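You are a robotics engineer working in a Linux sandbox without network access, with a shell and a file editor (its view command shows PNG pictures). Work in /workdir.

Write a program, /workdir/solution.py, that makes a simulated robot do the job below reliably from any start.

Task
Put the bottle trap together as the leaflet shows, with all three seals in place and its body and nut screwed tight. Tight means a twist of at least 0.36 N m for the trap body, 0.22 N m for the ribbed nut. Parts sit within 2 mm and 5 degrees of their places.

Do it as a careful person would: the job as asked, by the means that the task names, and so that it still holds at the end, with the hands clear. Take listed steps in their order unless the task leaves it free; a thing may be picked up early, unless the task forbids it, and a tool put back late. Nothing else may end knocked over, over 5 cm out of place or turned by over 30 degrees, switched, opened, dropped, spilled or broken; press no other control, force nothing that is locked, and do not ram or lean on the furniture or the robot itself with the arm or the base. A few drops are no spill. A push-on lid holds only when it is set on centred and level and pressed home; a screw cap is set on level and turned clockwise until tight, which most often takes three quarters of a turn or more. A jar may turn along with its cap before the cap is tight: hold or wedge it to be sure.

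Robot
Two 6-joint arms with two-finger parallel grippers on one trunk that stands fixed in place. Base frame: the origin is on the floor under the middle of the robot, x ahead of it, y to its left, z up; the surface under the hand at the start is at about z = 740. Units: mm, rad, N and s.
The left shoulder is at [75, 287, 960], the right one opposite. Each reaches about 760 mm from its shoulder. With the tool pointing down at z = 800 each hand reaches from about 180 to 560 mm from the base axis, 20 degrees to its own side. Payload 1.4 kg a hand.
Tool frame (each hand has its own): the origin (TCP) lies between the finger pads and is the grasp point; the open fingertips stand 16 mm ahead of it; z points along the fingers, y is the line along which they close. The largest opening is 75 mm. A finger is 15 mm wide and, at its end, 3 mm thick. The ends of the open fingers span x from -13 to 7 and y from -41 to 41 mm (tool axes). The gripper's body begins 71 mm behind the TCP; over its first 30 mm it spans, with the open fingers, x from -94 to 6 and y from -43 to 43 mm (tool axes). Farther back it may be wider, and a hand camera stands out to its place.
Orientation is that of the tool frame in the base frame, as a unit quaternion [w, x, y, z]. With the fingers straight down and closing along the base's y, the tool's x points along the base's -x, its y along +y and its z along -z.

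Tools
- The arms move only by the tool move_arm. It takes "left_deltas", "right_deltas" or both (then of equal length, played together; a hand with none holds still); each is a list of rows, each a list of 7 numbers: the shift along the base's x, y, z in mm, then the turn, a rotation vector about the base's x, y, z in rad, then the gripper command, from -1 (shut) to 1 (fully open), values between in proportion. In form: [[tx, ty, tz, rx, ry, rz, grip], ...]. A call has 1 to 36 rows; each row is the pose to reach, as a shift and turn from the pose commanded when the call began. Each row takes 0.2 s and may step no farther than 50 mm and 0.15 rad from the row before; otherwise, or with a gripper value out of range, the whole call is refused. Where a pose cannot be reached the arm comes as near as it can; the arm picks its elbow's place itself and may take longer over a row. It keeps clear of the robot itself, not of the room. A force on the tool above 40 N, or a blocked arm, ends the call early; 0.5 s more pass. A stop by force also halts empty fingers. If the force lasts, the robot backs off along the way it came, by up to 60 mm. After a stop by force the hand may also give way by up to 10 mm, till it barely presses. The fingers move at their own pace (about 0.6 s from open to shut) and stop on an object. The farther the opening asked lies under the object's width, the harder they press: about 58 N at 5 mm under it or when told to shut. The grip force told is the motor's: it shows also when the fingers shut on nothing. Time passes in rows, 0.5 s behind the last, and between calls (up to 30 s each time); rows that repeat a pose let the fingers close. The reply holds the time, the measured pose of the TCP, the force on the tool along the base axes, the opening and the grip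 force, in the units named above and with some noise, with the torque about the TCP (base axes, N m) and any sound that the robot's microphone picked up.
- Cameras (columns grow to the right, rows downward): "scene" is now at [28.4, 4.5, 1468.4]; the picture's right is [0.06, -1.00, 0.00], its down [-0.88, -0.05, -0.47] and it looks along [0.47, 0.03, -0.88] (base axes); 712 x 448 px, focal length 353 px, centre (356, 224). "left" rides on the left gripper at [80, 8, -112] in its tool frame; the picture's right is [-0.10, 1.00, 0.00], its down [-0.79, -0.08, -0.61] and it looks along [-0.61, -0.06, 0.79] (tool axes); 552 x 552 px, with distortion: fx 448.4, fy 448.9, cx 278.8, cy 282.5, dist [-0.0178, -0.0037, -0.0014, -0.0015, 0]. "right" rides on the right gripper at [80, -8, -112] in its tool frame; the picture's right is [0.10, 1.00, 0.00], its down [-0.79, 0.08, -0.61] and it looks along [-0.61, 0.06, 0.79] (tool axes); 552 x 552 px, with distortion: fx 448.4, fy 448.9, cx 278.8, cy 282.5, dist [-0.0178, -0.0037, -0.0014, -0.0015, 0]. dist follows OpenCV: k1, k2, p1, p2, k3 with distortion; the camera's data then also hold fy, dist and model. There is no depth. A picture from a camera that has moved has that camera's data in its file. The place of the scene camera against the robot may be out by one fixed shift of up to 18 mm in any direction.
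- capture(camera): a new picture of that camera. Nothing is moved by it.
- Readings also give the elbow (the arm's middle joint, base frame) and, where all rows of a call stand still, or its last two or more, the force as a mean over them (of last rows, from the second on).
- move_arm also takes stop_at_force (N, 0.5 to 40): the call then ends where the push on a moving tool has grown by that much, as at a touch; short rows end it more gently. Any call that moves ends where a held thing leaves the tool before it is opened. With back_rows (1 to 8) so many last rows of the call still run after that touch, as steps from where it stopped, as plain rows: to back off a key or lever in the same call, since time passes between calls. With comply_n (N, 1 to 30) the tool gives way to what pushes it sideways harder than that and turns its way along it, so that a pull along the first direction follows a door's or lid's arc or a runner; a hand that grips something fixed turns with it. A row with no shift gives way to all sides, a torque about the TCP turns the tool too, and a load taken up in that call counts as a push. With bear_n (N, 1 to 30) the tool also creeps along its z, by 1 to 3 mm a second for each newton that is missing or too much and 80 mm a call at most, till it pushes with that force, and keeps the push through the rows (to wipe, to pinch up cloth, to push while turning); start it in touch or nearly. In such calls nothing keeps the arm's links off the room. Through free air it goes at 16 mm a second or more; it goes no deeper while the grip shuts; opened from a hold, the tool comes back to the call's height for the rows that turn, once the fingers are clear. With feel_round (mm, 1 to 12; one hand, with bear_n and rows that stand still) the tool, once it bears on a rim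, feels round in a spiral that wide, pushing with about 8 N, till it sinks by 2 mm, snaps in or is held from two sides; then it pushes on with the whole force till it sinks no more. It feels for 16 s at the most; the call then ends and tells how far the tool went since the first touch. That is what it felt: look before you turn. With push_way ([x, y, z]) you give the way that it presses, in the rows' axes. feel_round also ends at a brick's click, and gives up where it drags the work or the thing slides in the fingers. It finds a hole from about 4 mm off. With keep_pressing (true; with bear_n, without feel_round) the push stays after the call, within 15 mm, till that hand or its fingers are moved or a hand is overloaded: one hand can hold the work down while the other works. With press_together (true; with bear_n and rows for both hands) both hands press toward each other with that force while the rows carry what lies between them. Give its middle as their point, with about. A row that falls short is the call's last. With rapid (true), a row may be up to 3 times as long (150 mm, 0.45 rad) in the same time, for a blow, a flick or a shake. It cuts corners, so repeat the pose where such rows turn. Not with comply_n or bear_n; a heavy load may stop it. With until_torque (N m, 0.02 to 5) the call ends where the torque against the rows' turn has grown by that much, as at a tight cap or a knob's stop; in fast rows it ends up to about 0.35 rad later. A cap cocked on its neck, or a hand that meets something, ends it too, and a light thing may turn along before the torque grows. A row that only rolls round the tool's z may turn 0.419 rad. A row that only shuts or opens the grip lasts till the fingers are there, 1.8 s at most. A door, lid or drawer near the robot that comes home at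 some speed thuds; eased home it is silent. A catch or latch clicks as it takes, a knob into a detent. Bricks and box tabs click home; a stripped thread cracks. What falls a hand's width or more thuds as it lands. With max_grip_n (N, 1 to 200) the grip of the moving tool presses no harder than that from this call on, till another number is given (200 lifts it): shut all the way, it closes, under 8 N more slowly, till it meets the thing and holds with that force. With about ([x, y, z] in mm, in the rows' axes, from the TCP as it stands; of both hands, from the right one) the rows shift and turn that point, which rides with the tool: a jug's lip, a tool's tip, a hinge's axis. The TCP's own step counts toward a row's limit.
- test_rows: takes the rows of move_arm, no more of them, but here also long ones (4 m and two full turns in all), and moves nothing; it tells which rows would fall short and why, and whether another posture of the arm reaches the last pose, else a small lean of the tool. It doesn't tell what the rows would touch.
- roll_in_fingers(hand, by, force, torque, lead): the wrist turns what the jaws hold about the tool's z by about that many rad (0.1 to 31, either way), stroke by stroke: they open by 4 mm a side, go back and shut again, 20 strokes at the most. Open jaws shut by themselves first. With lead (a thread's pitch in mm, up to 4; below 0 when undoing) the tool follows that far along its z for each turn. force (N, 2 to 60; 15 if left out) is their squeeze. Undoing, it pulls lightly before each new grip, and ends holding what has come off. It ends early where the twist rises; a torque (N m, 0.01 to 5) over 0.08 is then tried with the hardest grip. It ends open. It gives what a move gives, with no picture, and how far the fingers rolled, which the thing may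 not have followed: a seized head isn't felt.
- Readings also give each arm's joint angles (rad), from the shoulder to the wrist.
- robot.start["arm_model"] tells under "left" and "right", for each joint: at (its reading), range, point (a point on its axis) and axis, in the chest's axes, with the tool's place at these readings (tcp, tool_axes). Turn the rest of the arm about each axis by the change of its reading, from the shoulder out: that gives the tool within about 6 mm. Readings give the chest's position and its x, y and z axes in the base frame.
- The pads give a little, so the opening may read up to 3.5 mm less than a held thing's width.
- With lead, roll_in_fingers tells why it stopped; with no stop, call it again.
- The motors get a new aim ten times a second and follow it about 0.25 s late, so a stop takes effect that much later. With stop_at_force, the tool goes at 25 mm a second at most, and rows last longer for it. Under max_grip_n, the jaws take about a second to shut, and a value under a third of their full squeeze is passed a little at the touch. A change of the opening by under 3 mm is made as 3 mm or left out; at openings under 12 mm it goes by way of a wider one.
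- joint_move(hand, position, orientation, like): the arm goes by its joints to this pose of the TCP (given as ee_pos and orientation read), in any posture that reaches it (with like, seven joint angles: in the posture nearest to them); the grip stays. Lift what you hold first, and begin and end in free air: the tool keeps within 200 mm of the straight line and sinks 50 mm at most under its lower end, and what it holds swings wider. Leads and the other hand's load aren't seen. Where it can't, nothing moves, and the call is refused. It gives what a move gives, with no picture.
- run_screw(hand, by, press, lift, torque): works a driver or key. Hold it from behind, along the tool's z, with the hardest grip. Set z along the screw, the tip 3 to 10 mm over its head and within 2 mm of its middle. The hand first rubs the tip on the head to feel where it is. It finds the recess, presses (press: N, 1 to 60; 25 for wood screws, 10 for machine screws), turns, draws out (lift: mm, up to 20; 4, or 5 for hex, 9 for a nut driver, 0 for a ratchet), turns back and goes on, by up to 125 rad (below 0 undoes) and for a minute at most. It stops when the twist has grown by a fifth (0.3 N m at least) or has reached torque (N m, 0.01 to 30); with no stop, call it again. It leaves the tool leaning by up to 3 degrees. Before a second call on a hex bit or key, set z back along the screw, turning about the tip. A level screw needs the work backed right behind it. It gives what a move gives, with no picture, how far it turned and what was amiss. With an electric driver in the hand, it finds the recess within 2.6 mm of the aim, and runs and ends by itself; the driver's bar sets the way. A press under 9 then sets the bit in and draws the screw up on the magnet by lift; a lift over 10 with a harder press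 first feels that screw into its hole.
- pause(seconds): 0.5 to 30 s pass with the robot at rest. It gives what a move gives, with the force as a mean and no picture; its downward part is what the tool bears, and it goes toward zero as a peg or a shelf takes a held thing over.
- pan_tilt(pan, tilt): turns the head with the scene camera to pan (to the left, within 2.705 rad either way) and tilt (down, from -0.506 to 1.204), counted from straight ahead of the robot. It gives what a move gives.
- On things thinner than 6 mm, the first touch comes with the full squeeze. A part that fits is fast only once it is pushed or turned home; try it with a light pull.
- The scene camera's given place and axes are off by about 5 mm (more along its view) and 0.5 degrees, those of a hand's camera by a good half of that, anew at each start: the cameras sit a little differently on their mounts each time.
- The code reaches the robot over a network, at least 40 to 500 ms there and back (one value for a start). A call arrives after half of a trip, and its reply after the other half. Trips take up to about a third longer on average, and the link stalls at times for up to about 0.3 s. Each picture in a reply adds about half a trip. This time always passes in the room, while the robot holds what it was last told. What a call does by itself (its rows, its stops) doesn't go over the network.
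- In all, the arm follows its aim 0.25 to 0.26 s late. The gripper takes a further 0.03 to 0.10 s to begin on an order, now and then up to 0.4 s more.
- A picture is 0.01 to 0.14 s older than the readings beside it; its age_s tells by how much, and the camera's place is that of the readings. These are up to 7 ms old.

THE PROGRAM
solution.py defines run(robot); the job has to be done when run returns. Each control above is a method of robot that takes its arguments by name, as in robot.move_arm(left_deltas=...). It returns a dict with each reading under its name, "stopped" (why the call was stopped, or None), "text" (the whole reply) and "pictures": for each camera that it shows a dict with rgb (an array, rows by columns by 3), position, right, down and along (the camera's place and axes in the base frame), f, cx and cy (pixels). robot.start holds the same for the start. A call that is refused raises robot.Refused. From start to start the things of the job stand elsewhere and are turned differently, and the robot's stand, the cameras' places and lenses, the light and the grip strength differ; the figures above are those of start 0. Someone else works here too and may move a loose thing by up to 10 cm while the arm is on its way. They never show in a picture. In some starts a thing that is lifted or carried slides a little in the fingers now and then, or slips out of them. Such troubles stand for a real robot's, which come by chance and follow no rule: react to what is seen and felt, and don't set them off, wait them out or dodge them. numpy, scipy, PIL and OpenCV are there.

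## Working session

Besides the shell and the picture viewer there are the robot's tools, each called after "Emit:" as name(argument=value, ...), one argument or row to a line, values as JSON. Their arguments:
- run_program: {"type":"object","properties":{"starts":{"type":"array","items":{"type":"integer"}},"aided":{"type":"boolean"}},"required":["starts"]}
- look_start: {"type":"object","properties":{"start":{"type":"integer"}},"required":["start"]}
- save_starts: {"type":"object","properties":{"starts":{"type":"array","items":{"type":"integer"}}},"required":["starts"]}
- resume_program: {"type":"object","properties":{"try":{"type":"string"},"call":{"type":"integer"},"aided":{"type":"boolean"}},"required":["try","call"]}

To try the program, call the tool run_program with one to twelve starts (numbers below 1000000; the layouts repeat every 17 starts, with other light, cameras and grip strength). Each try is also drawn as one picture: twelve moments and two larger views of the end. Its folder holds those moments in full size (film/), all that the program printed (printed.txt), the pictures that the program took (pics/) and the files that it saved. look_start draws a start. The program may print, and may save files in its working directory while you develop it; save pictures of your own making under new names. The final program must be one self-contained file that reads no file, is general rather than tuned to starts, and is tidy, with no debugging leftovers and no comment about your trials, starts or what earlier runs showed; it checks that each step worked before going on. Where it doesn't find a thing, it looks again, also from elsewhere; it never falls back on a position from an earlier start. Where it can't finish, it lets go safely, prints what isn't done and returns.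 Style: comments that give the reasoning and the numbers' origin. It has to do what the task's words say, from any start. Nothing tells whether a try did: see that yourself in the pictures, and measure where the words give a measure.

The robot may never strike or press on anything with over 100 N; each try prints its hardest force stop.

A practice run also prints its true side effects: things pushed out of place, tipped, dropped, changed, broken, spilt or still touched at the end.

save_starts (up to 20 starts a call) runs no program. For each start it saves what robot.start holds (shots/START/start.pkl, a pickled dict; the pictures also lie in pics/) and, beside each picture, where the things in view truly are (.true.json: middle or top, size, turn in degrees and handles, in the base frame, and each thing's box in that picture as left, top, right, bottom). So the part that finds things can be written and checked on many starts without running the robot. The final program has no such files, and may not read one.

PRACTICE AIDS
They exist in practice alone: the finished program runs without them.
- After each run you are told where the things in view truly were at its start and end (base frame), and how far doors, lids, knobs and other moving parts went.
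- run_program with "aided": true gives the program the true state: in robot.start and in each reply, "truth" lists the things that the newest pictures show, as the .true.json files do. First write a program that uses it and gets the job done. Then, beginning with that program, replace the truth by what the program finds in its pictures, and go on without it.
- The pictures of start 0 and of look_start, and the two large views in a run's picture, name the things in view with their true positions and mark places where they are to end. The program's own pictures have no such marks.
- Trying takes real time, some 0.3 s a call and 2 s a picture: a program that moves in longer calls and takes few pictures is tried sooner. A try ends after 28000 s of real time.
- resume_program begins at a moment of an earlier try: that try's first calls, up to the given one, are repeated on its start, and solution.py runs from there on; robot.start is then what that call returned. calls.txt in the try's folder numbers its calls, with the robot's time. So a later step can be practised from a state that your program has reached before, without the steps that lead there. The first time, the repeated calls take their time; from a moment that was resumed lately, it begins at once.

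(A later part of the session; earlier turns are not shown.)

```bash
cd /workdir && cat src/e_world.py src/h_hands.py
```

```text
# ---------------------------------------------------------------------------------------------------------------
# Where everything truly is. The arms' readings are off by degrees, so one Kalman filter learns the errors of the
# joints and of the cameras' mounts together with the places of the things, from every picture that is taken.

class Filter:
    SIZE = 160

    def __init__(self):
        self.cov, self.used, self.members = np.zeros((self.SIZE, self.SIZE)), 0, []

    def enrol(self, member, spread):
        slot = slice(self.used, self.used + len(spread))
        self.used, self.cov[slot, slot] = slot.stop, spread
        self.members.append(member)
        return slot

    def relative(self, frame, reference):
        """The frame's pose in the reference's axes, and its nudge per error of the state."""
        T = inv(reference.pose()) @ frame.pose()
        return T, frame.rate() - adjoint(inv(T)) @ reference.rate()

    def expect(self, frame, reference):
        T, rate = self.relative(frame, reference)
        return T, rate @ self.cov @ rate.T

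    def observe(self, frame, reference, seen, info, pull=0, floor=0):
        """Take in that the frame is at pose seen in the reference's axes, with this information matrix."""
        T, rate = self.relative(frame, reference)
        shared = self.cov @ rate.T
        gain = shared @ np.linalg.inv(np.eye(6) + info @ (rate @ shared + floor))
        change = gain @ (info @ gap(T, seen) + pull)
        self.cov -= gain @ info @ shared.T
        self.cov = (self.cov + self.cov.T) / 2
        for member in self.members:
            member.correct(change[member.slot])


class Ground:
    """The base frame."""

    def pose(self):
        return np.eye(4)

    def rate(self):
        return np.zeros((6, Filter.SIZE))


GROUND = Ground()


class Frame:
    """A pose in a parent's axes, whose error is part of the filter's state."""

    def __init__(self, world, parent, local, spread):
        self.world, self.parent, self.local = world, parent, local
        self.slot = world.enrol(self, spread)

    def pose(self):
        return self.parent.pose() @ self.local

    def rate(self):
        rate = adjoint(inv(self.local)) @ self.parent.rate()
        rate[:, self.slot] += np.eye(6)
        return rate

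    def correct(self, change):
        self.local = self.local @ nudge(change)

    def doubt(self, spread):
        self.world.cov[self.slot, self.slot] += spread

    def reset(self, parent, local, spread):
        """Forget what was known."""
        self.parent, self.local = parent, local
        self.world.cov[self.slot] = self.world.cov[:, self.slot] = 0
        self.doubt(spread)

    def hang(self, parent, spread):
        """From now on it moves with another parent; it may have shifted by spread in the change."""
        change = np.eye(Filter.SIZE)
        self.local, change[self.slot] = self.world.relative(self, parent)
        self.parent, self.world.cov = parent, change @ self.world.cov @ change.T
        self.doubt(spread)


class Thing(Frame):
    def __init__(self, world, name, shape):
        super().__init__(world, GROUND, np.eye(4), np.zeros((6, 6)))
        self.name, self.shape = name, shape
        self.found = self.standing = False   # standing: it has been set upright on the board and left there
        self.misses, self.lost_at = 0, None  # pictures in a row that should have shown it; where it was last

    def root(self):
        """The thing that this one is built on."""
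        return self.parent.root() if isinstance(self.parent, Thing) else self

    @property
    def known(self):
        return self.root().found


class Hand:
    """An arm as the frame of its tool: true joint angle = reading + offset + drift + play + sag."""
    # Sizes in degrees, from fits to pictures of the board: fixed offsets, errors that change slowly with the
    # posture, backlash, and sag per N m.
    OFFSET, DRIFT, PLAY = (1.0, 1.0, 1.0, 2.0, 2.5, 3.5), (0.1, 0.1, 0.1, 0.2, 0.2, 0.2), (0.05, 0.04, 0.05, 0.1, 0.1, 0.1)
    SAG = (0, 0.1, 0.15, 0.7, 0.7, 0)
    STIFFNESS = np.array([80.0, 80, 80, 10, 10, 10])  # of the motors' control, N m per rad, measured by pressing
    FRICTION = np.array([0.03, 0.28, 0.15, 0.1, 0.08, 0.1]) * DEG  # how far a joint trails its aim, from step tests

    def __init__(self, world, name, start):
        self.world, self.name, self.side = world, name, 1 if name == "left" else -1
        self.kin = Kinematics(start["arm_model"][name], np.array(start["chest position"]))
        self.shoulder = pose(self.kin.points[1])
        self.base = Frame(world, GROUND, self.shoulder, spread_of(6, 1.0))
        self.errors = np.zeros(24)
        self.sigmas = np.r_[self.OFFSET, self.DRIFT, self.PLAY, self.SAG] * DEG
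        self.slot = world.enrol(self, np.diag(self.sigmas ** 2))
        self.q = self.angles(start)
        self.aim, self.grip = self.q, 1.0
        self.load, self.width = None, 0.0  # the part in its fingers, and their opening when they took it
        self.way, self.trim = np.zeros(6), np.zeros(6)  # which way each joint last turned; what its aim lacks
        self.read(start)
        # The camera's given place is off by about 2.5 mm and 0.3 degrees, as the task says.
        self.eye = Frame(world, self, inv(self.kin.forward(self.q)[0]) @ camera_pose(start["pictures"][name]),
                         spread_of(2.7, 0.25))

    def angles(self, reply):
        """The joint angles behind the tool's pose, which is read more finely than they are."""
        w, x, y, z = reply[self.name + "_orientation"]
        return self.kin.inverse(pose(reply[self.name + "_ee_pos"], Rotation.from_quat([x, y, z, w]).as_matrix()))

    def read(self, reply):
        q = self.angles(reply)
        # A move lets part of the drift and the play be forgotten, over some 0.5 rad and 1 degree.
        way = np.maximum(np.abs(q - self.q) - 0.1 * DEG, 0)
        keep = np.ones(Filter.SIZE)
        keep[self.slot][6:18] = np.exp(-np.r_[np.full(6, np.linalg.norm(way) / 0.5), way / DEG])
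        self.world.cov *= np.outer(keep, keep)
        self.world.cov[self.slot, self.slot] += np.diag(self.sigmas ** 2 * (1 - keep[self.slot] ** 2))
        self.errors *= keep[self.slot]
        self.q, self.opening = q, reply[self.name + "_grip_width"]
        self.force = np.array(reply.get(self.name + "_mean force", reply[self.name + "_ft_force"]))
        self.moment = np.array(reply[self.name + "_moment"])
        self.tool = None

    def holds(self):
        return self.opening > self.width / 2

    def correct(self, change):
        self.errors, self.tool = self.errors + change, None

    def bias(self, q):
        return self.errors[:18].reshape(3, 6).sum(axis=0) + self.errors[18:] * self.kin.weight(q)

    def pose(self):
        if self.tool is None:
            self.tool = self.poses(self.q)
        return self.tool

    def poses(self, q):
        """The tool's true poses at these readings."""
        return self.base.pose() @ inv(self.shoulder) @ self.kin.forward(q + self.bias(q))[0]

    def solve(self, T):
        """The readings at which the tool truly has these poses."""
        q = self.kin.inverse(self.shoulder @ inv(self.base.pose()) @ T)
        return q - self.bias(q)

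    def rate(self):
        q = self.q + self.bias(self.q)
        rate = adjoint(inv(self.pose()) @ self.base.pose()) @ self.base.rate()
        joints = np.kron(np.eye(2), self.kin.forward(q)[0][:3, :3].T) @ self.kin.jacobian(q)
        rate[:, self.slot] += np.hstack([joints] * 3 + [joints * self.kin.weight(q)])
        return rate

    def balls(self, q, opening, cargo=np.zeros((0, 3))):
        """Centres (..., n, 3) and radii of balls that fill the gripper, the links and what the hand carries."""
        tool, points, _ = self.kin.forward(q + self.bias(q))
        own = np.vstack([np.c_[cargo, np.zeros(len(cargo))], gripper_balls(opening)])
        elbow, wrist, motor, hub = (points[..., k, None, :] for k in (2, 3, 4, 5))
        share = np.linspace(0, 1, 6)[:, None]
        centres = [own[:, :3] @ tool[..., :3, :3].swapaxes(-1, -2) + tool[..., None, :3, 3], hub, motor,
                   wrist + share * (elbow - wrist)]
        radii = np.r_[own[:, 3], 38, 42, 48, 45, 45, 48, 55, 60]
        return moved(self.base.pose() @ inv(self.shoulder), np.concatenate(centres, axis=-2)), radii

    def hulls(self):
        """Sets of points whose hulls cover the arm as it stands."""
        centres, radii = self.balls(self.q, self.opening)
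        centres, radii = np.vstack([centres, self.shoulder[:3, 3]]), np.r_[radii, 50]
        cube = unit(np.array(np.meshgrid(*[(-1, 0, 1)] * 3), float).reshape(3, -1).T)
        chains = [(-15, -14, -9), (-13, -11), (-10,), (-9, -8, -7), (-7, -2), (-2, -1)]
        return ([moved(self.pose(), points) for points in Fingers(self.opening).corners()],
                [np.vstack([centres[k] + radii[k] * cube for k in chain]) for chain in chains])


def camera_pose(data):
    return pose(data["position"], Rotation.from_matrix(np.c_[data["right"], data["down"], data["along"]]).as_matrix())




# ---------------------------------------------------------------------------------------------------------------
# Picking up and setting down.

ROLLS = np.array([pose(rotation=R) for R in yaws(24)])
STANDOFF = pose(-50 * Z)  # from here the tool comes in along its fingers


class Grasp:
    """How the fingers take a part: they close across its axis, or on a ring's wall at that radius, with their
    lowest corner at height tip. It lists the tool's poses in the part's axes, by tilt and by roll."""

    def __init__(self, tip, width, force, wall=0.0, play=14.0):
        self.tip, self.width, self.force, self.opening = tip, width, force, min(75.0, width + play)
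        self.wall, self.span = wall, (self.width, self.opening)
        kinds = [(side, k * 15 * DEG) for side in sorted({wall, -wall}) for k in range(-11, 13)]
        self.tilts = np.array(kinds)[:, 1:]
        # The pads' ends are 14 mm squares, 9 mm ahead of the TCP.
        self.poses = np.array([ROLLS @ pose((0, side, tip + 7 * (abs(np.sin(tilt)) + abs(np.cos(tilt)))),
                                            turn(Y * tilt) @ DOWN) @ pose(-9 * Z) for side, tilt in kinds])
        self.plumb, self.level = self.poses[11, 0], self.poses[17]  # tilted by 0 and by 90 degrees


# The first grasp is the one to fit the part with; the long parts have others for laying them elsewhere.
GRASPS = {
    "cup": [Grasp(5.0, 60.0, 20)],
    "seal": [Grasp(-3.0, 3.4, 20, wall=28.35)],
    "body": [Grasp(28.0, 44.4, 50, play=20)],
    "tube": [Grasp(41.0, 37.4, 30, play=20), Grasp(-15.0, 31.7, 30, play=20), Grasp(-38.0, 31.7, 30, play=20)],
    "cone": [Grasp(0.0, 5.5, 20, wall=19.25)],
    "nut": [Grasp(-4.0, 52.6, 30)],
    "pipe": [Grasp(28.0, 48.0, 30, play=18), Grasp(-10.0, 31.8, 30, play=20)],
    "washer": [Grasp(-2.5, 6.6, 20, wall=17.1, play=12)],
}
Plan = collections.namedtuple("Plan", "worth ease hand grasp tool")


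def coaxial(T, target):
    """Pose T brought to the target's place and axis, with the least turn."""
    return pose(target[:3, 3], swing(T[:3, 2], target[:3, 2]) @ T[:3, :3])


class Handler(Finder):
    def ease(self, hand, poses, opening, but=()):
        """How well the arm can stand at these poses: 1 with all the room and leeway wished, under 0 not at all.
        The farther a spot of the arm is from the fingertips, the less surely its place is known."""
        q = hand.solve(poses)
        ease = np.minimum(hand.kin.leeway(q) / 0.25, 1)
        able = ease > 0
        if able.any():
            centres, radii = hand.balls(q[able], opening)
            far = np.linalg.norm(centres - (poses[able] @ [0, 0, 14, 1])[:, None, :3], axis=-1) - opening / 2
            wished = 3 + 0.15 * np.clip(far, 0, 200)
            ease[able] = np.minimum(ease[able], ((self.distance(centres, but) - radii) / wished).min(axis=-1) - 0.25)
        return ease

    def access(self, hand, poses, span, rise, but, wanted=True):
        """The ease of the wanted poses with the fingers at either end of their span, of coming to them along the
        fingers and of rising straight up from them."""
        ease, (shut, wide) = np.where(wanted, np.ones(poses.shape[:-2]), -1.0), span
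        for stage, opening in ((raised(poses, 3), wide), (poses @ STANDOFF, wide), (raised(poses, rise), wide),
                               (raised(poses, 3), shut)):
            able = ease > 0
            if able.any():
                ease[able] = np.minimum(ease[able], self.ease(hand, stage[able], opening, but))
        return ease

    def unhindered(self, part, grasp):
        """Which of a grasp's poses touch the part, and what is built on it, with nothing but the pads."""
        free = np.ones(grasp.poses.shape[:2], bool)
        for opening in grasp.span:
            balls = gripper_balls(opening)
            balls = balls[balls[:, 2] < 0]
            for member in self.family(part):
                poses = inv(member.pose()) @ part.pose() @ grasp.poses[free]
                centres = balls[:, :3] @ poses[:, :3, :3].swapaxes(1, 2) + poses[:, None, :3, 3]
                free[free] = (member.shape.distance(centres) - balls[:, 3]).min(axis=1) > -0.6
        return free

    def any_roll(self, part, T):
        """Whether the part's turn about its axis does not matter at pose T: a lying body needs its outlet sideways."""
        return T[2, 2] > 0.5 or self.parts["body"] not in self.family(part)

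    def plans(self, part, sources, targets, rise=25, grasps=1):
        """The best Plan to take the part from each source pose to each target, with so many of its grasps."""
        family, found = self.family(part), []
        for hand, grasp in itertools.product(self.hands, GRASPS[part.name][:grasps]):
            free = self.unhindered(part, grasp)
            takes = [self.access(hand, T @ grasp.poses, grasp.span, 25, family, free) for T in sources]
            useful = np.max(takes, axis=(0, 2))[:, None] > 0
            leaves = [self.access(hand, T @ grasp.poses, grasp.span, rise, family, useful) for T in targets]
            leaves = [leave.max(axis=1, keepdims=True) if self.any_roll(part, T) else leave
                      for leave, T in zip(leaves, targets)]
            found.append([])
            for source, take in zip(sources, takes):
                # Between equals: straight on the part's axis, which holds it best, and far from the joints' ends.
                liking = 0.1 * np.clip(hand.kin.leeway(hand.solve(source @ grasp.poses)), 0, 1) - 0.25 * np.abs(grasp.tilts)
                for leave in leaves:
                    ease = np.minimum(take, leave)
                    worth = np.where(ease > 0, ease + 0.05 * (take + leave) + liking * np.minimum(2 * ease, 1), -1)
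                    k = np.unravel_index(worth.argmax(), worth.shape)
                    found[-1].append(Plan(worth[k], ease[k], hand, grasp, grasp.poses[k]))
        return [max(rivals, key=lambda plan: plan.worth) for rivals in zip(*found)]

    def room(self, part, points):
        """From points to the other parts that lie about, seen from above."""
        others = [other for other in self.parts.values()
                  if other.root() is not part.root() and other.root().parent is GROUND]
        return np.linalg.norm(points[:, None, :2] - self.skin(others, GROUND)[:, :2], axis=2).min(axis=1, initial=200)

    def spots(self, part, radius, count):
        """Some places on the bare board for a thing of this radius, the roomiest first."""
        local = grid(*(BOARD.HALF - radius - 15), 10)
        points = moved(self.board.pose(), local[BOARD.fittings_distance(local) > radius + 12])
        room = self.room(part, points) - radius
        # Both arms work best about 300 mm ahead of their shoulders.
        liking = np.minimum(room, 70) - 0.1 * np.hypot(points[:, 0] - 370, np.abs(points[:, 1]) - 200)
        chosen = []
        for k in np.argsort(-liking):
            if room[k] > 12 and len(chosen) < count and all(np.linalg.norm(points[k] - points[j]) > 45 for j in chosen):
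                chosen.append(k)
        if not chosen:
            raise Stuck("no room on the board for the " + part.name)
        return points[chosen]

    def resting(self, part, spot, attitude=np.eye(3)):
        return pose(spot - (self.skin(self.family(part), part) @ attitude[2]).min() * Z, attitude)

    def settle(self, hand, T, tolerance, back=Z):
        """Go to pose T. Every move ends about 0.5 mm off by chance, so hop back and in till one ends near enough."""
        self.glide(hand, T)
        for _ in range(4):
            miss = ((hand.pose() - T) @ [0, 0, 10, 1])[:3]
            if np.linalg.norm(miss - 0.5 * (miss @ back) * back) < tolerance:
                return
            self.glide(hand, pose(6 * back) @ T, T, speed=40)

    def holder(self, part):
        return next((hand for hand in self.hands if hand.load and hand.load.root() is part.root()), None)

    def lose(self, part):
        """The part is not where it should be; unless a hand has it, it will have to be found."""
        if not self.holder(part):
            root = part.root()
            root.hang(GROUND, 0)
            root.found, root.standing, root.lost_at = False, False, part.pose()[:3, 3]
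        return Stuck("the %s is not where it was" % part.name)

    def close_in(self, hand, part, grasp, tool, then=()):
        """Bring the open fingers round the part, to this pose of the tool in its axes."""
        hand.grip = grasp.opening / 37.5 - 1
        T = part.pose() @ tool
        if not self.travel(hand, [hand.solve(T @ STANDOFF)], [T, *then], first=not self.holder(part)):
            raise Stuck("no way to the " + part.name)
        for standoff, tolerance in ((22, 2.5), (0, 0.8 if grasp.width < 10 else 1.5)):
            self.jolt(part, 1.5, 2)
            seen = self.look(hand.name, part)
            self.log("close in", part.name, seen[part])
            if not any(seen[member] for member in self.family(part)):
                raise self.lose(part)
            self.settle(hand, part.pose() @ tool @ pose(-standoff * Z), tolerance, -T[:3, 2])

    def clasp(self, hand, part, grasp, force):
        """Shut the fingers and check by their opening that they have the part; the pads give by up to 3.5 mm."""
        self.fingers(hand, 0, max_grip_n=force)
        self.log("clasp", part.name, hand.opening, self.reply[hand.name + "_finger_force"])
        width = hand.opening
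        if not max(grasp.width - 3.5, 0.6) < width < grasp.width + 3.5:
            self.fingers(hand, grasp.opening)
            self.glide(hand, hand.pose() @ STANDOFF)
            self.jolt(part, 4, 5)
            raise Stuck("the fingers missed the " + part.name) if width > 0.6 else self.lose(part)
        hand.load, hand.width = part, width

    def unclasp(self, hand, opening):
        self.relax(hand)
        hand.load = None
        self.fingers(hand, opening)

    def pass_to(self, part, parent):
        """From now on the part moves with this hand or stays on the ground; the change shifts it a little."""
        part.root().hang(parent, 0)
        part.root().standing = False
        self.jolt(part, 1.5, 2.5)

    def pick(self, part, plan):
        hand = plan.hand
        self.close_in(hand, part, plan.grasp, plan.tool)
        self.clasp(hand, part, plan.grasp, plan.grasp.force)
        self.pass_to(part, hand)
        self.glide(hand, raised(hand.pose(), 25))
        seen = self.look(hand.name, part)
        self.log("held", part.name, seen[part], gap(inv(plan.tool), inv(hand.pose()) @ part.pose()) / SS)
        return hand

    def aimed(self, hand, target):
        """The tool's pose that puts what it holds on the target's place and axis."""
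        return coaxial(hand.load.pose(), target) @ inv(hand.load.pose()) @ hand.pose()

    def roll_ease(self, hand, target, rise):
        """The tool's poses that put what it holds at the target, all round its axis, and their ease."""
        poses = target @ ROLLS[:None if self.any_roll(hand.load, target) else 1] @ inv(hand.load.pose()) @ hand.pose()
        return poses, self.access(hand, poses, (hand.width, hand.width + 18), rise, self.family(hand.load))

    def carry(self, hand, target, rise):
        """Bring what the hand holds to this height over the target pose. Returns the tool's pose at the target."""
        poses, ease = self.roll_ease(hand, target, rise)
        order = np.argsort(-ease - 0.1 * hand.kin.leeway(hand.solve(poses)))[:np.minimum(np.sum(ease > 0), 3)]
        self.log("carry", hand.load.name, ease.max())
        for T in poses[order]:
            if self.travel(hand, [hand.solve(raised(T, rise))], [T, T @ STANDOFF]):
                return T
        raise Stuck("no way to take the %s to its place" % hand.load.name)

    def release(self, hand):
        part = hand.load
        self.unclasp(hand, hand.width + 16)
        self.pass_to(part, GROUND)
        self.glide(hand, hand.pose() @ STANDOFF)

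    def set_down(self, hand, target):
        """Put what the hand holds on the board. Aimed 1.5 mm too low, the soft arm leans on it with about 1 N."""
        part = hand.load
        self.carry(hand, target, 25)
        self.jolt(part, 1.5, 2.5)
        self.look(hand.name, part)
        self.glide(hand, raised(self.aimed(hand, target), 4))
        self.glide(hand, raised(self.aimed(hand, target), -1.5), speed=30, free=False)
        self.release(hand)
        seen = self.look(hand.name, part)
        self.log("set down", part.name, seen[part], gap(target, part.pose()) / SS)
        if not any(seen[member] for member in self.family(part)):
            raise self.lose(part)

    def relay(self, part, target, rise):
        """The best place to put the part on its way: the Plan to get it there, the pose, and the ease of both legs."""
        stops = [self.resting(part, spot) for spot in self.spots(part, 30, 6)]
        if part.shape.half > 20:  # long enough to lie still on its side
            now = part.pose()[:3, :3]
            lying = swing(now[:, 2], now[:, 2] * [1, 1, 0] + 0.01 * X) @ now
            radius = np.linalg.norm(self.skin(self.family(part), part), axis=1).max()
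            stops += [self.resting(part, spot, R @ lying) for spot in self.spots(part, radius, 4) for R in yaws(8)]
        legs = zip(self.plans(part, [part.pose()], stops, grasps=None), self.plans(part, stops, [target], rise), stops)
        first, second, stop = max(legs, key=lambda leg: min(leg[0].worth, leg[1].worth) + 0.2 * leg[1].worth)
        return first, stop, min(first.ease, second.ease)

    def fetch(self, part, target, rise):
        """Pick the part up so that it can be put at the target; if no hand can do that, by way of another place."""
        plan, = self.plans(part, [part.pose()], [target], rise)
        if plan.ease < 0.3:
            first, stop, ease = self.relay(part, target, rise)
            self.log("relay", part.name, plan.ease, ease, first.hand.name, stop[:3, 3], stop[:3, 2])
            if ease > (plan.ease + 0.1 if plan.ease > 0 else 0):
                self.set_down(self.pick(part, first), stop)
                plan, = self.plans(part, [part.pose()], [target], rise)
        self.log("plan", part.name, plan.ease, plan.hand.name, "tilt", angle_between(plan.tool[:3, 2], -Z) / DEG)
        if plan.ease <= 0:
            raise Stuck("no hand can take the %s to its place" % part.name)
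        return self.pick(part, plan)
```

```bash
cd /workdir && sed -n 1,300p src/i_job.py
```

```text
# ---------------------------------------------------------------------------------------------------------------
# The job.

# The leaflet's steps 2 to 8, after the cup has been stood up. Heights are those of the part's middle over that of
# its base: where its lower end comes to a narrow mouth, where it rests, and where it ends when screwed down.
# The twists (N m) are those asked for plus 0.2, twice what the joints' friction can add to the reading.
Step = collections.namedtuple("Step", "base mouths rest home twist")
STEPS = {
    "seal": Step("cup", [28.2], 17.4, 17.4, None),
    "body": Step("cup", [67.5], 65.3, 59.5, 0.36 + 0.2),
    "tube": Step("body", [89.5, 73.2], -11.5, -11.5, None),
    "cone": Step("body", [44.8], 41.2, 41.2, None),
    "nut": Step("body", [54.0], 45.6, 38.4, 0.22 + 0.2),
    "pipe": Step("body", [89.0], 69.7, 69.7, None),
    "washer": Step("pipe", [43.6], 38.0, 38.0, None),
}
PITCH = 3.0
HOLD = Grasp(-15.0, 55.5, 200, play=20)  # the cup by its ribs, against the twist


def clockwise(angles):
    return np.array([pose(rotation=turn(-Z * angle)) for angle in angles])


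def height_over_cup(name):
    return 0.0 if name == "cup" else STEPS[name].home + height_over_cup(STEPS[name].base)


def lowest_held(name, tip):
    """How far down a part can be taken: to its rest, unless the fingertips come to the rim of its base before that."""
    return max(STEPS[name].rest - 1, PARTS[STEPS[name].base].half + 1.5 - tip)


class Fitter(Handler):
    def __init__(self, robot):
        super().__init__(robot)
        self.cup = self.parts["cup"]
        # Names of the parts whose threads hold, that are tight, and that have yet to be seen on their seats.
        self.caught, self.tight, self.unchecked = set(), set(), set()
        self.shaken = False

    def base(self, part):
        return self.parts[STEPS[part.name].base]

    def placing(self, part):
        """The part's pose in the axes of its base."""
        return inv(self.base(part).pose()) @ part.pose()

    def undone(self):
        return [name for name, step in STEPS.items() if self.parts[name].parent is not self.parts[step.base]
                or name in self.unchecked or step.twist and name not in self.tight]

    def loose(self):
        """Names of the parts that lie on the assembly with nothing screwed on over them."""
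        names = itertools.takewhile(lambda name: name not in self.caught, reversed(STEPS))
        return {name for name in names if self.parts[name].root() is self.cup}

    def pin(self, frame, reference, T, shifts, tilt):
        """Take in, as if measured, that the frame has about this place and axis in the reference's axes."""
        seen = coaxial(self.world.relative(frame, reference)[0], T)
        self.world.observe(frame, reference, seen, np.linalg.inv(spread_of(shifts, (tilt, tilt, 1000))))

    # -- Where to build

    def arc(self, hand, part, T, tool):
        """The tool's poses on the longest arc through which the hand can turn the part at pose T clockwise."""
        poses = T @ clockwise(np.arange(0, 4 * np.pi, 0.1)) @ tool
        able = self.ease(hand, poses, GRASPS[part.name][0].opening, [part, *self.family(self.cup)]) > 0.2
        return max(np.split(poses, np.flatnonzero(~able)), key=len)[1:]

    def due(self):
        """The parts to be fitted before the assembly is moved again, which is when one has been screwed on."""
        names = self.undone()
        last = next((k for k, name in enumerate(names) if STEPS[name].twist), len(names))
        return [self.parts[name] for name in names[:last + 1]]

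    def turn_worth(self, site):
        """How much of the wrist's 3.8 rad could be used to start the next thread with the cup at this pose."""
        part = self.due()[-1]
        if not STEPS[part.name].twist:
            return 0.0
        T = raised(site, height_over_cup(part.name) + 20)  # it is lifted after the turn
        return min(max(len(self.arc(hand, part, T, GRASPS[part.name][0].plumb)) for hand in self.hands) / 10, 3.8)

    def fetch_worth(self, site):
        """How well the parts that are due could be taken, and be fitted from there, with the cup at this pose."""
        truly, worth = (self.cup.parent, self.cup.local), 0.0
        self.cup.parent, self.cup.local = GROUND, site
        for part in self.due():
            step, here = STEPS[part.name], [part.pose()]
            low = lowest_held(part.name, GRASPS[part.name][0].tip) + 2
            if part.root() is not self.cup:
                plan, = self.plans(part, here, [raised(site, height_over_cup(step.base) + low)], step.mouths[0] + 20 - low)
                take = plan.ease if plan.ease > 0.3 else self.plans(part, here, here, grasps=None)[0].ease
                worth += np.clip(plan.worth, 0, 0.8) + 6 * np.clip(take, 0, 0.3)
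        self.cup.parent, self.cup.local = truly
        return worth

    def stand_up(self):
        """Have the cup stand, with what is on it, where there is room and the next parts can be fitted."""
        hand, here = self.holder(self.cup), inv(self.board.pose()) @ self.cup.pose()
        upright = not hand and here[2, 2] > np.cos(6 * DEG)
        if upright and (self.loose() or any(each.load for each in self.hands)):
            return self.stands()  # moving it would spill what lies loose on it, or keep a busy hand waiting
        if not hand:
            self.put_down()
        handle = hand.load if hand else self.parts[next((name for name in ("nut", "body") if name in self.caught), "cup")]
        lift = (inv(self.cup.pose()) @ handle.pose())[2, 3]
        sites = np.array([self.resting(self.cup, spot) for spot in self.spots(self.cup, 32, 24)])
        if hand:
            ease = np.array([self.roll_ease(hand, T, 25)[1].max() for T in raised(sites, lift)])
        else:
            ease = np.array([plan.ease for plan in self.plans(handle, [handle.pose()], raised(sites, lift))])
        worth = 3 * np.clip(ease, 0, 0.5) - 10 * (ease < 0.05)
        if upright and (np.abs(here[:2, 3]) < BOARD.HALF - 35).all():  # staying is a little better than any move
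            sites, worth = np.r_[sites, [self.cup.pose()]], np.r_[worth, 1.8]
        # Near the robot's middle line the second hand can come to look on.
        worth += np.minimum(self.room(self.cup, sites[:, :3, 3]), 100) / 70 - np.abs(sites[:, 1, 3]) / 300
        worth += [self.turn_worth(site) for site in sites]
        best = max(np.argsort(-worth)[:6], key=lambda k: worth[k] + self.fetch_worth(sites[k]))
        self.log("site", sites[best, :3, 3], self.room(self.cup, sites[best, None, :3, 3]), best, len(ease), worth[best])
        if best < len(ease):
            target = raised(sites[best], lift)
            self.set_down(hand or self.fetch(handle, target, 25), target)
            self.unchecked |= self.loose()
        self.stands()

    def stands(self):
        """The cup is seen to stand; the board tells its height and tilt better than any picture."""
        here = inv(self.board.pose()) @ self.cup.pose()
        if here[2, 2] < np.cos(8 * DEG):
            raise Stuck("the cup does not stand")
        floor = min((0, TABLE - BOARD_TOP), key=lambda height: abs(here[2, 3] - self.cup.shape.half - height))
        self.pin(self.cup, self.board, pose((*here[:2, 3], floor + self.cup.shape.half)), (1000, 1000, 0.4), 0.2)
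        self.cup.standing = True

    # -- Putting a part on

    def watch(self, hand, target, then=()):
        """Bring the other hand's camera to look on, at right angles to this hand's own, which judges depth poorly."""
        other = self.other(hand)
        side = unit(np.cross(Z, hand.eye.pose()[:3, 3] - target))
        wish, stances = side * np.sign(side[1] * other.side) + 0.6 * Z, [hand.q, *(hand.solve(T) for T in then)]
        self.travel(other, self.viewpoints(other, target, (255, 290, 330, 380), wish, stances), first=False)

    def look_twice(self, hand, *things):
        """Look with both hands' cameras. Returns the better quality of each part."""
        views = [self.look(each.name, *things) for each in (self.other(hand), hand)]
        self.log("looks", [(thing.name, [view[thing] and round(view[thing], 2) for view in views]) for thing in things])
        return {part: max(view[part] or 0 for view in views) for part in views[0]}

    def aimed_over(self, hand, height):
        """The tool's pose that has its part on the axis of that part's base, at this height."""
        return self.aimed(hand, self.base(hand.load).pose() @ pose(height * Z))

    def align(self, hand, height):
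        """Hold the part over its base at this height, centred to 0.8 mm: the closest fits have about that play."""
        part, base = hand.load, self.base(hand.load)
        for _ in range(7):
            self.jolt(base, 1, 1)
            self.jolt(part, 1, 1.5)
            seen = self.look_twice(hand, base, part)
            if not any(seen[member] for member in self.family(base)):
                raise self.lose(base)
            T = self.placing(part)
            miss = (T @ [0, 0, -part.shape.half, 1])[:2]
            self.log("align", part.name, T[:3, 3], miss, T[:2, 2] / DEG)
            if seen[part] and np.hypot(*miss) < 0.8 and abs(T[2, 3] - height) < 2 and T[2, 2] > np.cos(1.5 * DEG):
                return
            if seen[part]:
                self.settle(hand, self.aimed_over(hand, height), 0.6)
        raise Stuck("the %s could not be centred" % part.name)

    def lower(self, hand, height):
        """Take the part down to this height. Tells whether it got there; on a rim the soft arm just lags behind."""
        self.glide(hand, self.aimed_over(hand, height), speed=30, free=False)
        self.log("lower", hand.load.name, height, self.placing(hand.load)[:3, 3], hand.force)
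        return self.placing(hand.load)[2, 3] < height + 4

    def wiggle(self, hand, mouth):
        """Feel for the mouth on whose rim the part stands, and tell whether it went in. Aimed 4 mm too low, its end
        goes three times round a circle of 2 mm, and it leans outward by 3 degrees so that its inner side clears."""
        part, a = hand.load, np.arange(1, 25) * np.pi / 4
        ways = np.c_[np.cos(a), np.sin(a), 0 * a] * np.minimum(np.minimum(a, 2 * (a[-1] - a)) / 4, 1)[:, None]
        end = self.base(part).pose() @ pose((mouth - 4 - part.shape.half) * Z)
        poses = [end @ pose(2 * way, turn(3 * DEG * np.cross(Z, way))) @ pose(part.shape.half * Z) for way in ways]
        self.drive({hand: hand.solve(np.array([self.aimed(hand, T) for T in poses])) + hand.trim})
        self.jolt(self.base(part), 2, 1)
        self.look_twice(hand, self.base(part), part)
        self.log("wiggle", part.name, mouth, self.placing(part)[:3, 3])
        return self.placing(part)[2, 3] < mouth - 2

    def lowest(self, hand):
        """How far down the part can be taken, as it sits in the fingers."""
        corners = np.array([(x, y * hand.opening / 2, 16) for x in (-7, 7) for y in (-1, 1)])
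        return lowest_held(hand.load.name, moved(inv(hand.load.pose()) @ hand.pose(), corners)[:, 2].min())

    def insert(self, hand):
        """Bring the part through each mouth and as far down as the fingers can go."""
        name, mouths = hand.load.name, STEPS[hand.load.name].mouths
        if self.lowest(hand) > mouths[0]:  # a ring that has to fall all the way
            return self.align(hand, self.lowest(hand) + 0.5)
        for mouth in mouths:
            for _ in range(3):
                self.align(hand, mouth + 4.5)
                if self.lower(hand, max(mouth - 8, self.lowest(hand))) or self.wiggle(hand, mouth):
                    break
                self.glide(hand, self.aimed_over(hand, mouth + 4.5), speed=30)
            else:
                raise Stuck("the %s does not go in" % name)
        if self.placing(hand.load)[2, 3] > self.lowest(hand) + 4 and not self.lower(hand, self.lowest(hand)):
            raise Stuck("the %s does not go down" % name)

    def put_on(self, part):
        base, low = self.base(part), lowest_held(part.name, GRASPS[part.name][0].tip) + 2
        rise = STEPS[part.name].mouths[0] + 20 - low
        hand = self.holder(part) or self.fetch(part, raised(base.pose(), low), rise)
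        T = self.carry(hand, raised(base.pose(), low), rise)
        self.watch(hand, base.pose()[:3, 3] + base.shape.half * Z, [T, T @ STANDOFF])
        try:
            self.insert(hand)
        except Stuck:
            if hand.holds():
                self.glide(hand, self.aimed_over(hand, low + rise), speed=30)
            raise
        self.unclasp(hand, hand.width + 16)
        self.deposit(part)
        self.glide(hand, hand.pose() @ STANDOFF)
        self.check_seat(hand, part)

    def deposit(self, part):
        part.hang(self.base(part), 0)
        self.unchecked.add(part.name)

    def look_on(self, part):
        """Bring both cameras to the part. Returns the nearer hand."""
        target = part.pose()[:3, 3] + part.shape.half * Z
        hand = max(self.hands, key=lambda hand: hand.side * target[1])
        self.travel(hand, self.viewpoints(hand, target, (210, 260), Z - 0.6 * X))
        self.watch(hand, target)
        return hand

    def seated(self, hand, part):
        """Whether the part is seen on its seat; it may be anywhere between there and where it was left."""
        base, T, rest = self.base(part), self.placing(part), STEPS[part.name].rest
        spread = spread_of((1.5, 1.5, 1.5 + abs(T[2, 3] - rest) / 2), (4, 4, 5))
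        part.reset(base, between(T, coaxial(T, pose(rest * Z)), 0.7), spread)
        part.hang(GROUND, 0)
        self.unchecked.discard(part.name)
        self.jolt(base, 1.5, 2)
        # The tube vanishes in the body, so there only a clear sight of its flange above the rim speaks against it.
        hidden = part.name == "tube"
        seen = self.look_twice(hand, base) if hidden else self.look_twice(hand, base, part)
        T = self.placing(part)
        self.log("seat", part.name, seen[part], T[:3, 3] - rest * Z, T[:2, 2] / DEG)
        if not any(seen[member] for member in self.family(base)):
            if not seen[part]:
                self.deposit(part)
            raise self.lose(base)
        if hidden:
            return seen[part] < 0.55 or T[2, 3] < rest + 7
        if not seen[part]:
            raise self.lose(part)
        return np.linalg.norm(T[:3, 3] - rest * Z) < 3 and T[2, 2] > np.cos(6 * DEG)

    def check_seat(self, hand, part):
        """A part that is not on its seat will be picked up again, unless it is a ring that two strokes bring home."""
        strokes = 2 * (GRASPS[part.name][0].wall > 0)
        while not self.seated(hand, part):
            if not strokes or np.hypot(*self.placing(part)[:2, 3]) > 10:
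                raise Stuck("the %s is not on its seat" % part.name)
            hand, strokes = self.stroke(part), strokes - 1
        seat = coaxial(self.placing(part), pose(STEPS[part.name].rest * Z))
        part.reset(self.base(part), seat, spread_of((0.4, 0.4, 0.5), (0.7, 0.7, 3)))
        self.unchecked.clear()  # what lies under it is in place too

    def stroke(self, part):
        """Press shut fingertips on the side of a cocked ring that hangs on the rim, and draw it off: outward for the
        seal, which goes round its neck, and inward for the others. Returns the hand that did it."""
        base, T, wall = self.base(part), self.placing(part), GRASPS[part.name][0].wall
        outward = 1 if part.name == "seal" else -1
        high = base.pose()[:3, :2] @ unit(-wall * T[:2, 2] - outward * T[:2, 3])
        axis = part.pose()[:3, 2]
        top = part.pose()[:3, 3] + wall * unit(high - (high @ axis) * axis) + part.shape.half * Z
        tilts = np.arange(-45, 46, 15) * DEG
        poses = np.array([pose(top) @ ROLLS @ pose(rotation=DOWN @ turn(Y * tilt)) @ pose((7 * np.sign(tilt), 0, -16))
                          for tilt in tilts])
        liking = 0.3 * np.abs(poses[..., :3, 1] @ high) - 0.2 * np.abs(tilts)[:, None]  # narrow side to the rim
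        options = []
        for hand in self.hands:
            ease = self.access(hand, raised(poses, 5), (0, 0), 25, [part], not hand.load)
            worth = np.where(ease > 0, ease + liking, -1)
            options.append((worth.max(), hand, poses.reshape(-1, 4, 4)[worth.argmax()]))
        worth, hand, T = max(options, key=lambda option: option[0])
        self.log("stroke", part.name, hand.name, worth, high, T[:3, 1], T[:3, 2])
        hand.grip, tool = -1.0 if worth > 0 else hand.grip, inv(part.pose()) @ T
        if worth <= 0 or not self.travel(hand, [hand.solve(T @ STANDOFF)], [T]):
            raise Stuck("the %s lies askew and out of reach" % part.name)
```

```bash
cd /workdir && sed -n 300,570p src/i_job.py; cat src/j_run.py
```

```text
            raise Stuck("the %s lies askew and out of reach" % part.name)
        self.watch(hand, top, [T, raised(T, 40)])
        for height in (20, 6):
            self.jolt(part, 1, 1)
            self.look_twice(hand, base, part)
            self.settle(hand, raised(part.pose() @ tool, height), 1.0)
        pressed = raised(part.pose() @ tool, -3)  # about 1 N
        self.glide(hand, pressed, speed=30, free=False)
        self.glide(hand, pose(5 * outward * high) @ pressed, speed=30, free=False)
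        self.glide(hand, raised(hand.pose(), 40))
        return hand

    # -- Screwing

    def start_thread(self, part):
        """Turn the part by one stroke while leaning on it. The light cup turns along, but by less, so that the thread
        catches; then all can be lifted by it."""
        grasp = GRASPS[part.name][0]
        arcs = {hand: self.arc(hand, part, part.pose(), grasp.plumb) for hand in self.hands}
        hand = max(self.hands, key=lambda hand: len(arcs[hand]) + 0.005 * hand.side * part.pose()[1, 3])
        if len(arcs[hand]) < 15:
            raise Stuck("no hand can turn the " + part.name)
        self.close_in(hand, part, grasp, inv(part.pose()) @ arcs[hand][0], arcs[hand][::8])
        self.clasp(hand, part, grasp, 200)
        stood = self.cup.pose()
        self.pass_to(part, hand)
        q = hand.solve(stood @ clockwise(0.1 * np.arange(len(arcs[hand]))) @ inv(stood) @ hand.pose())
        # The joints are springs: each is aimed as far beyond as its share of 7 N takes.
        aims = q + hand.trim - 7e-3 * hand.kin.jacobian(q)[:, 2] / hand.STIFFNESS
        self.drive({hand: np.vstack([(hand.aim + aims[0]) / 2, aims[0], aims])})
        self.relax(hand)
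        self.glide(hand, raised(hand.pose(), 20))
        self.watch(hand, stood[:3, 3] + 40 * Z)
        picture = self.picture(self.other(hand).name)
        self.measure(picture, self.board)
        view = inv(picture.eye.pose())
        came, stayed = (match(picture, self.cup.shape, view @ T, spread_of(2, 2), self.blockers(view, self.cup)).quality
                        for T in (self.cup.pose(), stood))
        self.log("lifted", part.name, len(arcs[hand]), came, stayed)
        if stayed > came:
            part.hang(hand, 0)
            self.cup.reset(GROUND, stood, spread_of((3, 3, 1), (0.3, 0.3, 10)))
        else:
            self.caught.add(part.name)
            part.doubt(spread_of((0, 0, 1.5), 0))
        if part.name == "nut":
            self.find_outlet([picture, self.picture(hand.name)])

    def find_outlet(self, pictures):
        """The body has turned along with the nut by an unknown angle."""
        body, spread = self.parts["body"], spread_of(1.5, (2, 2, 6))
        views = [(picture, inv(picture.eye.pose())) for picture in pictures]
        scores = [sum(Fit(picture, body.shape, view @ T, view @ T, spread, self.blockers(view, body)).quality
                      for picture, view in views) for T in body.pose() @ ROLLS]
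        self.log("outlet", np.array(scores) * 10)
        body.local = body.local @ ROLLS[np.argmax(scores)]
        body.doubt(spread_of(0, (0, 0, 8)))

    def present(self, hand):
        """Hold the assembly aslant before the chest, and take its cup with the other hand."""
        part, other = hand.load, self.other(hand)
        tool = inv(self.cup.pose()) @ hand.pose()
        options = []
        for x, y, z, lean, way in itertools.product((380, 420), (40, 80), (910, 940), (50, 65), (120, 135)):
            T = pose((x, -hand.side * y, z), turn(Z * hand.side * way * DEG) @ turn(Y * lean * DEG))
            arc, ease = self.arc(hand, part, T, tool), self.access(other, T @ HOLD.level, HOLD.span, 0, self.family(part))
            if len(arc):
                leeway = min(hand.kin.leeway(hand.solve(arc[len(arc) // 2])), other.kin.leeway(other.solve(T @ HOLD.level[ease.argmax()])))
                options.append((min(len(arc) / 38, 1) + ease.max() + leeway, arc[0], T @ HOLD.level))
        _, T, holds = max(options, key=lambda option: option[0])
        if not self.travel(hand, [hand.solve(T)]):
            raise Stuck("no way to hold the trap up")
        holds = self.cup.pose() @ HOLD.level
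        ease = self.access(other, holds, HOLD.span, 0, self.family(part)) + np.minimum(other.kin.leeway(other.solve(holds)), 0.6)
        self.log("station", _, self.cup.pose()[:3, 3], self.cup.pose()[:3, 2], ease.max())
        self.close_in(other, self.cup, HOLD, HOLD.level[ease.argmax()])
        self.clasp(other, self.cup, HOLD, HOLD.force)
        self.pass_to(self.cup, other)

    def roll_path(self, hand, T, axis, way):
        """Joint angles at every 0.02 rad while the tool turns from pose T about the axis, as far as the wrist goes."""
        q = hand.solve(axis @ clockwise(way * 0.02 * np.arange(300)) @ inv(axis) @ T)
        return q[:20 + np.argmax(hand.kin.leeway(q[20:]) < 0.05)]

    def regrip(self, hand, part):
        """Turn the open hand back and take the part again."""
        grasp = GRASPS[part.name][0]
        self.jolt(part, 1, 1.5)
        self.look_twice(hand, self.cup, part)
        path = self.roll_path(hand, coaxial(hand.pose(), part.pose() @ grasp.plumb), part.pose(), -1)
        self.follow({hand: np.vstack([hand.q, path[::4]])})
        self.clasp(hand, part, grasp, 200)

    def wind(self, hand, part):
        """Turn the part till its twist is reached or the wrist is at its end, and tell which. It runs on till the
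        torque rises, and is then tightened in steps, reading the twist at both wrists."""
        axis, wanted = part.pose(), STEPS[part.name].twist
        path = self.roll_path(hand, hand.pose(), axis, 1)
        k, twist = 0, 0.0
        while twist < wanted and k < len(path) - 1:
            if twist < 0.15 and k < len(path) - 6:
                self.drive({hand: path[k + 5::5] + hand.trim}, until_torque=0.2)
                k = np.abs(path[:, 5] - hand.q[5]).argmin()
            # Thread and arms together give way by a radian for 1.6 to 2.5 N m.
            k = min(k + int(np.clip((wanted - twist) / 2.5 / 0.02, 1, 6)), len(path) - 1)
            self.drive({hand: path[[k, k]] + hand.trim})
            twist = (hand.moment - self.other(hand).moment) @ axis[:3, 2] / 2
            self.log("wind", k * 0.02 / DEG, twist, hand.moment @ axis[:3, 2])
        turned = abs(hand.q[5] - path[0, 5])
        part.local = part.local @ pose(-PITCH * turned / (2 * np.pi) * Z, turn(-Z * turned))
        part.doubt(spread_of((0, 0, 0.3), (0, 0, 4)))
        return twist >= wanted

    def tighten(self, part):
        if not any(hand.load is self.cup for hand in self.hands):
            self.present(self.holder(part))
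        hand, keeper = sorted(self.hands, key=lambda hand: hand.load is self.cup)
        for _ in range(8):  # about four strokes are needed
            if not hand.load:
                self.regrip(hand, part)
            if self.wind(hand, part):
                break
            self.unclasp(hand, GRASPS[part.name][0].opening)
        else:
            raise Stuck("the %s does not get tight" % part.name)
        self.relax(hand)
        self.hand_over(keeper)
        # A thread that has been started askew gets tight early.
        self.log("tight", part.name, part.local[:3, 3])
        home = coaxial(part.local, pose(STEPS[part.name].home * Z))
        part.reset(part.parent, home, spread_of((0.3, 0.3, 1.5), (0.3, 0.3, 6)))
        self.look_twice(hand, self.cup, part)
        self.log("home", part.name, part.local[:3, 3])
        if part.local[2, 3] > home[2, 3] + 2.5:
            raise Stuck("the %s binds before it is home" % part.name)
        self.pin(part, part.parent, home, 0.3, 0.3)
        self.tight.add(part.name)

    def hand_over(self, keeper):
        """Leave the assembly to the hand that turned it."""
        self.unclasp(keeper, HOLD.opening)
        self.pass_to(self.cup, self.other(keeper))
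        self.glide(keeper, keeper.pose() @ STANDOFF)

    # -- The whole

    def take_stock(self):
        """After a mishap: see what the hands still hold. What slipped out over its base may have fallen into place."""
        self.take_reply(self.robot.pause(seconds=1))
        dropped = {hand: hand.load for hand in self.hands if hand.load and not hand.holds()}
        for hand in dropped:
            hand.load = None
        for part in dropped.values():
            if self.holder(part):
                self.pass_to(part, self.holder(part))
            elif part.root() is not self.cup and self.over_seat(part):
                self.deposit(part)
            else:
                self.lose(part)
        for hand, part in dropped.items():
            self.fingers(hand, GRASPS[part.name][0].opening)

    def over_seat(self, part):
        """The tube cannot be seen on its seat, so it only counts once it is in the mouth."""
        T = self.placing(part)
        return np.hypot(*T[:2, 3]) < 10 and T[2, 3] < STEPS[part.name].mouths[0] + 25 * (part.name != "tube")

    def audit(self):
        """A part that two pictures in a row should have shown, and did not, has been moved."""
        for part in self.parts.values():
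            if part.misses > 1 and part.known:
                self.log("audit", part.name)
                part.misses = 0
                if part.name in self.loose():
                    self.unchecked.add(part.name)
                else:
                    self.lose(part)

    def recover(self, lost):
        """Find the parts that have not been seen yet, else the first of the lost ones."""
        new, body = [part for part in lost if part.lost_at is None], self.parts["body"]
        if new:
            return self.find(new)
        self.find([body if lost[0] is body.root() else lost[0]], lost[0].lost_at)  # the body hides the cup under it
        if lost[0] is self.cup:
            self.unchecked |= self.loose()

    def advance(self):
        """Do the first thing that is still to do."""
        self.audit()
        part = self.parts[self.undone()[0]]
        lost = [other for other in self.parts.values() if other is other.root() and not other.known]
        if not self.leaflet.known:
            self.begin()
        elif lost:
            self.recover(lost)
        elif self.unchecked:
            top = self.parts[max(self.unchecked, key=list(STEPS).index)]
            self.check_seat(self.look_on(top), top)
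        elif part.name in self.caught and self.holder(part):
            self.tighten(part)
        elif not self.cup.standing:
            self.stand_up()
        elif part.parent is self.base(part):
            self.start_thread(part)
        else:
            self.put_on(part)

    def put_down(self):
        """Put down whatever is held."""
        for hand in self.hands:
            if hand.load is self.cup and self.other(hand).load:
                self.hand_over(hand)
        for hand in self.hands:
            if hand.load:
                stops = [self.resting(hand.load, spot) for spot in self.spots(hand.load, 32, 14)]
                self.set_down(hand, max(stops, key=lambda T: min(self.roll_ease(hand, T, 25)[1].max(), 0.5)))

    def start_afresh(self):
        """Empty the hands and think again about where the cup should stand."""
        self.cup.standing = False
        self.put_down()

    def let_go(self):
        """The last resort: sink straight down till hand or load nearly touches something, and open."""
        for hand in self.hands:
            if hand.load:
                poses = np.array([raised(hand.pose(), -depth) for depth in range(0, 300, 4)])
                q = hand.solve(poses)
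                clear = (self.clearance(hand, q, cargo=self.cargo(hand)) > 0) & (hand.kin.leeway(q) > 0)
                self.glide(hand, poses[max(clear.argmin() - 1, 0)], speed=30)
                self.release(hand)

    def attempt(self, action):
        """Tells whether the action went through. After one that did not, stock is taken first."""
        try:
            if self.shaken:
                self.take_stock()
            self.shaken = False
            action()
        except (Stuck, self.robot.Refused, ValueError) as mishap:
            print("Mishap:", mishap)
            self.log("TROUBLE", repr(mishap), isinstance(mishap, ValueError) and traceback.format_exc())
            self.shaken = True
        return not self.shaken

    def finish(self):
        """Leave nothing in the hands, and take them away."""
        for part in self.parts.values():
            part.found = True  # nothing more is sought, so what is missing is taken to be where it was last
        if not (self.attempt(self.put_down) or self.attempt(self.put_down)):
            self.attempt(self.let_go)
        self.attempt(lambda: self.park(*self.hands))

    def work(self):
        mishaps = in_a_row = 0
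        while self.undone() and mishaps < 15:
            in_a_row = 0 if self.attempt(self.advance) else in_a_row + 1
            mishaps += in_a_row > 0
            if in_a_row and in_a_row % 2 == 0:
                self.attempt(self.start_afresh)
        self.finish()


def run(robot):
    fitter = Fitter(robot)
    fitter.work()
    undone = fitter.undone()
    print("Not done: fitting the " + ", the ".join(undone) if undone else "The trap is assembled and tight.")
```

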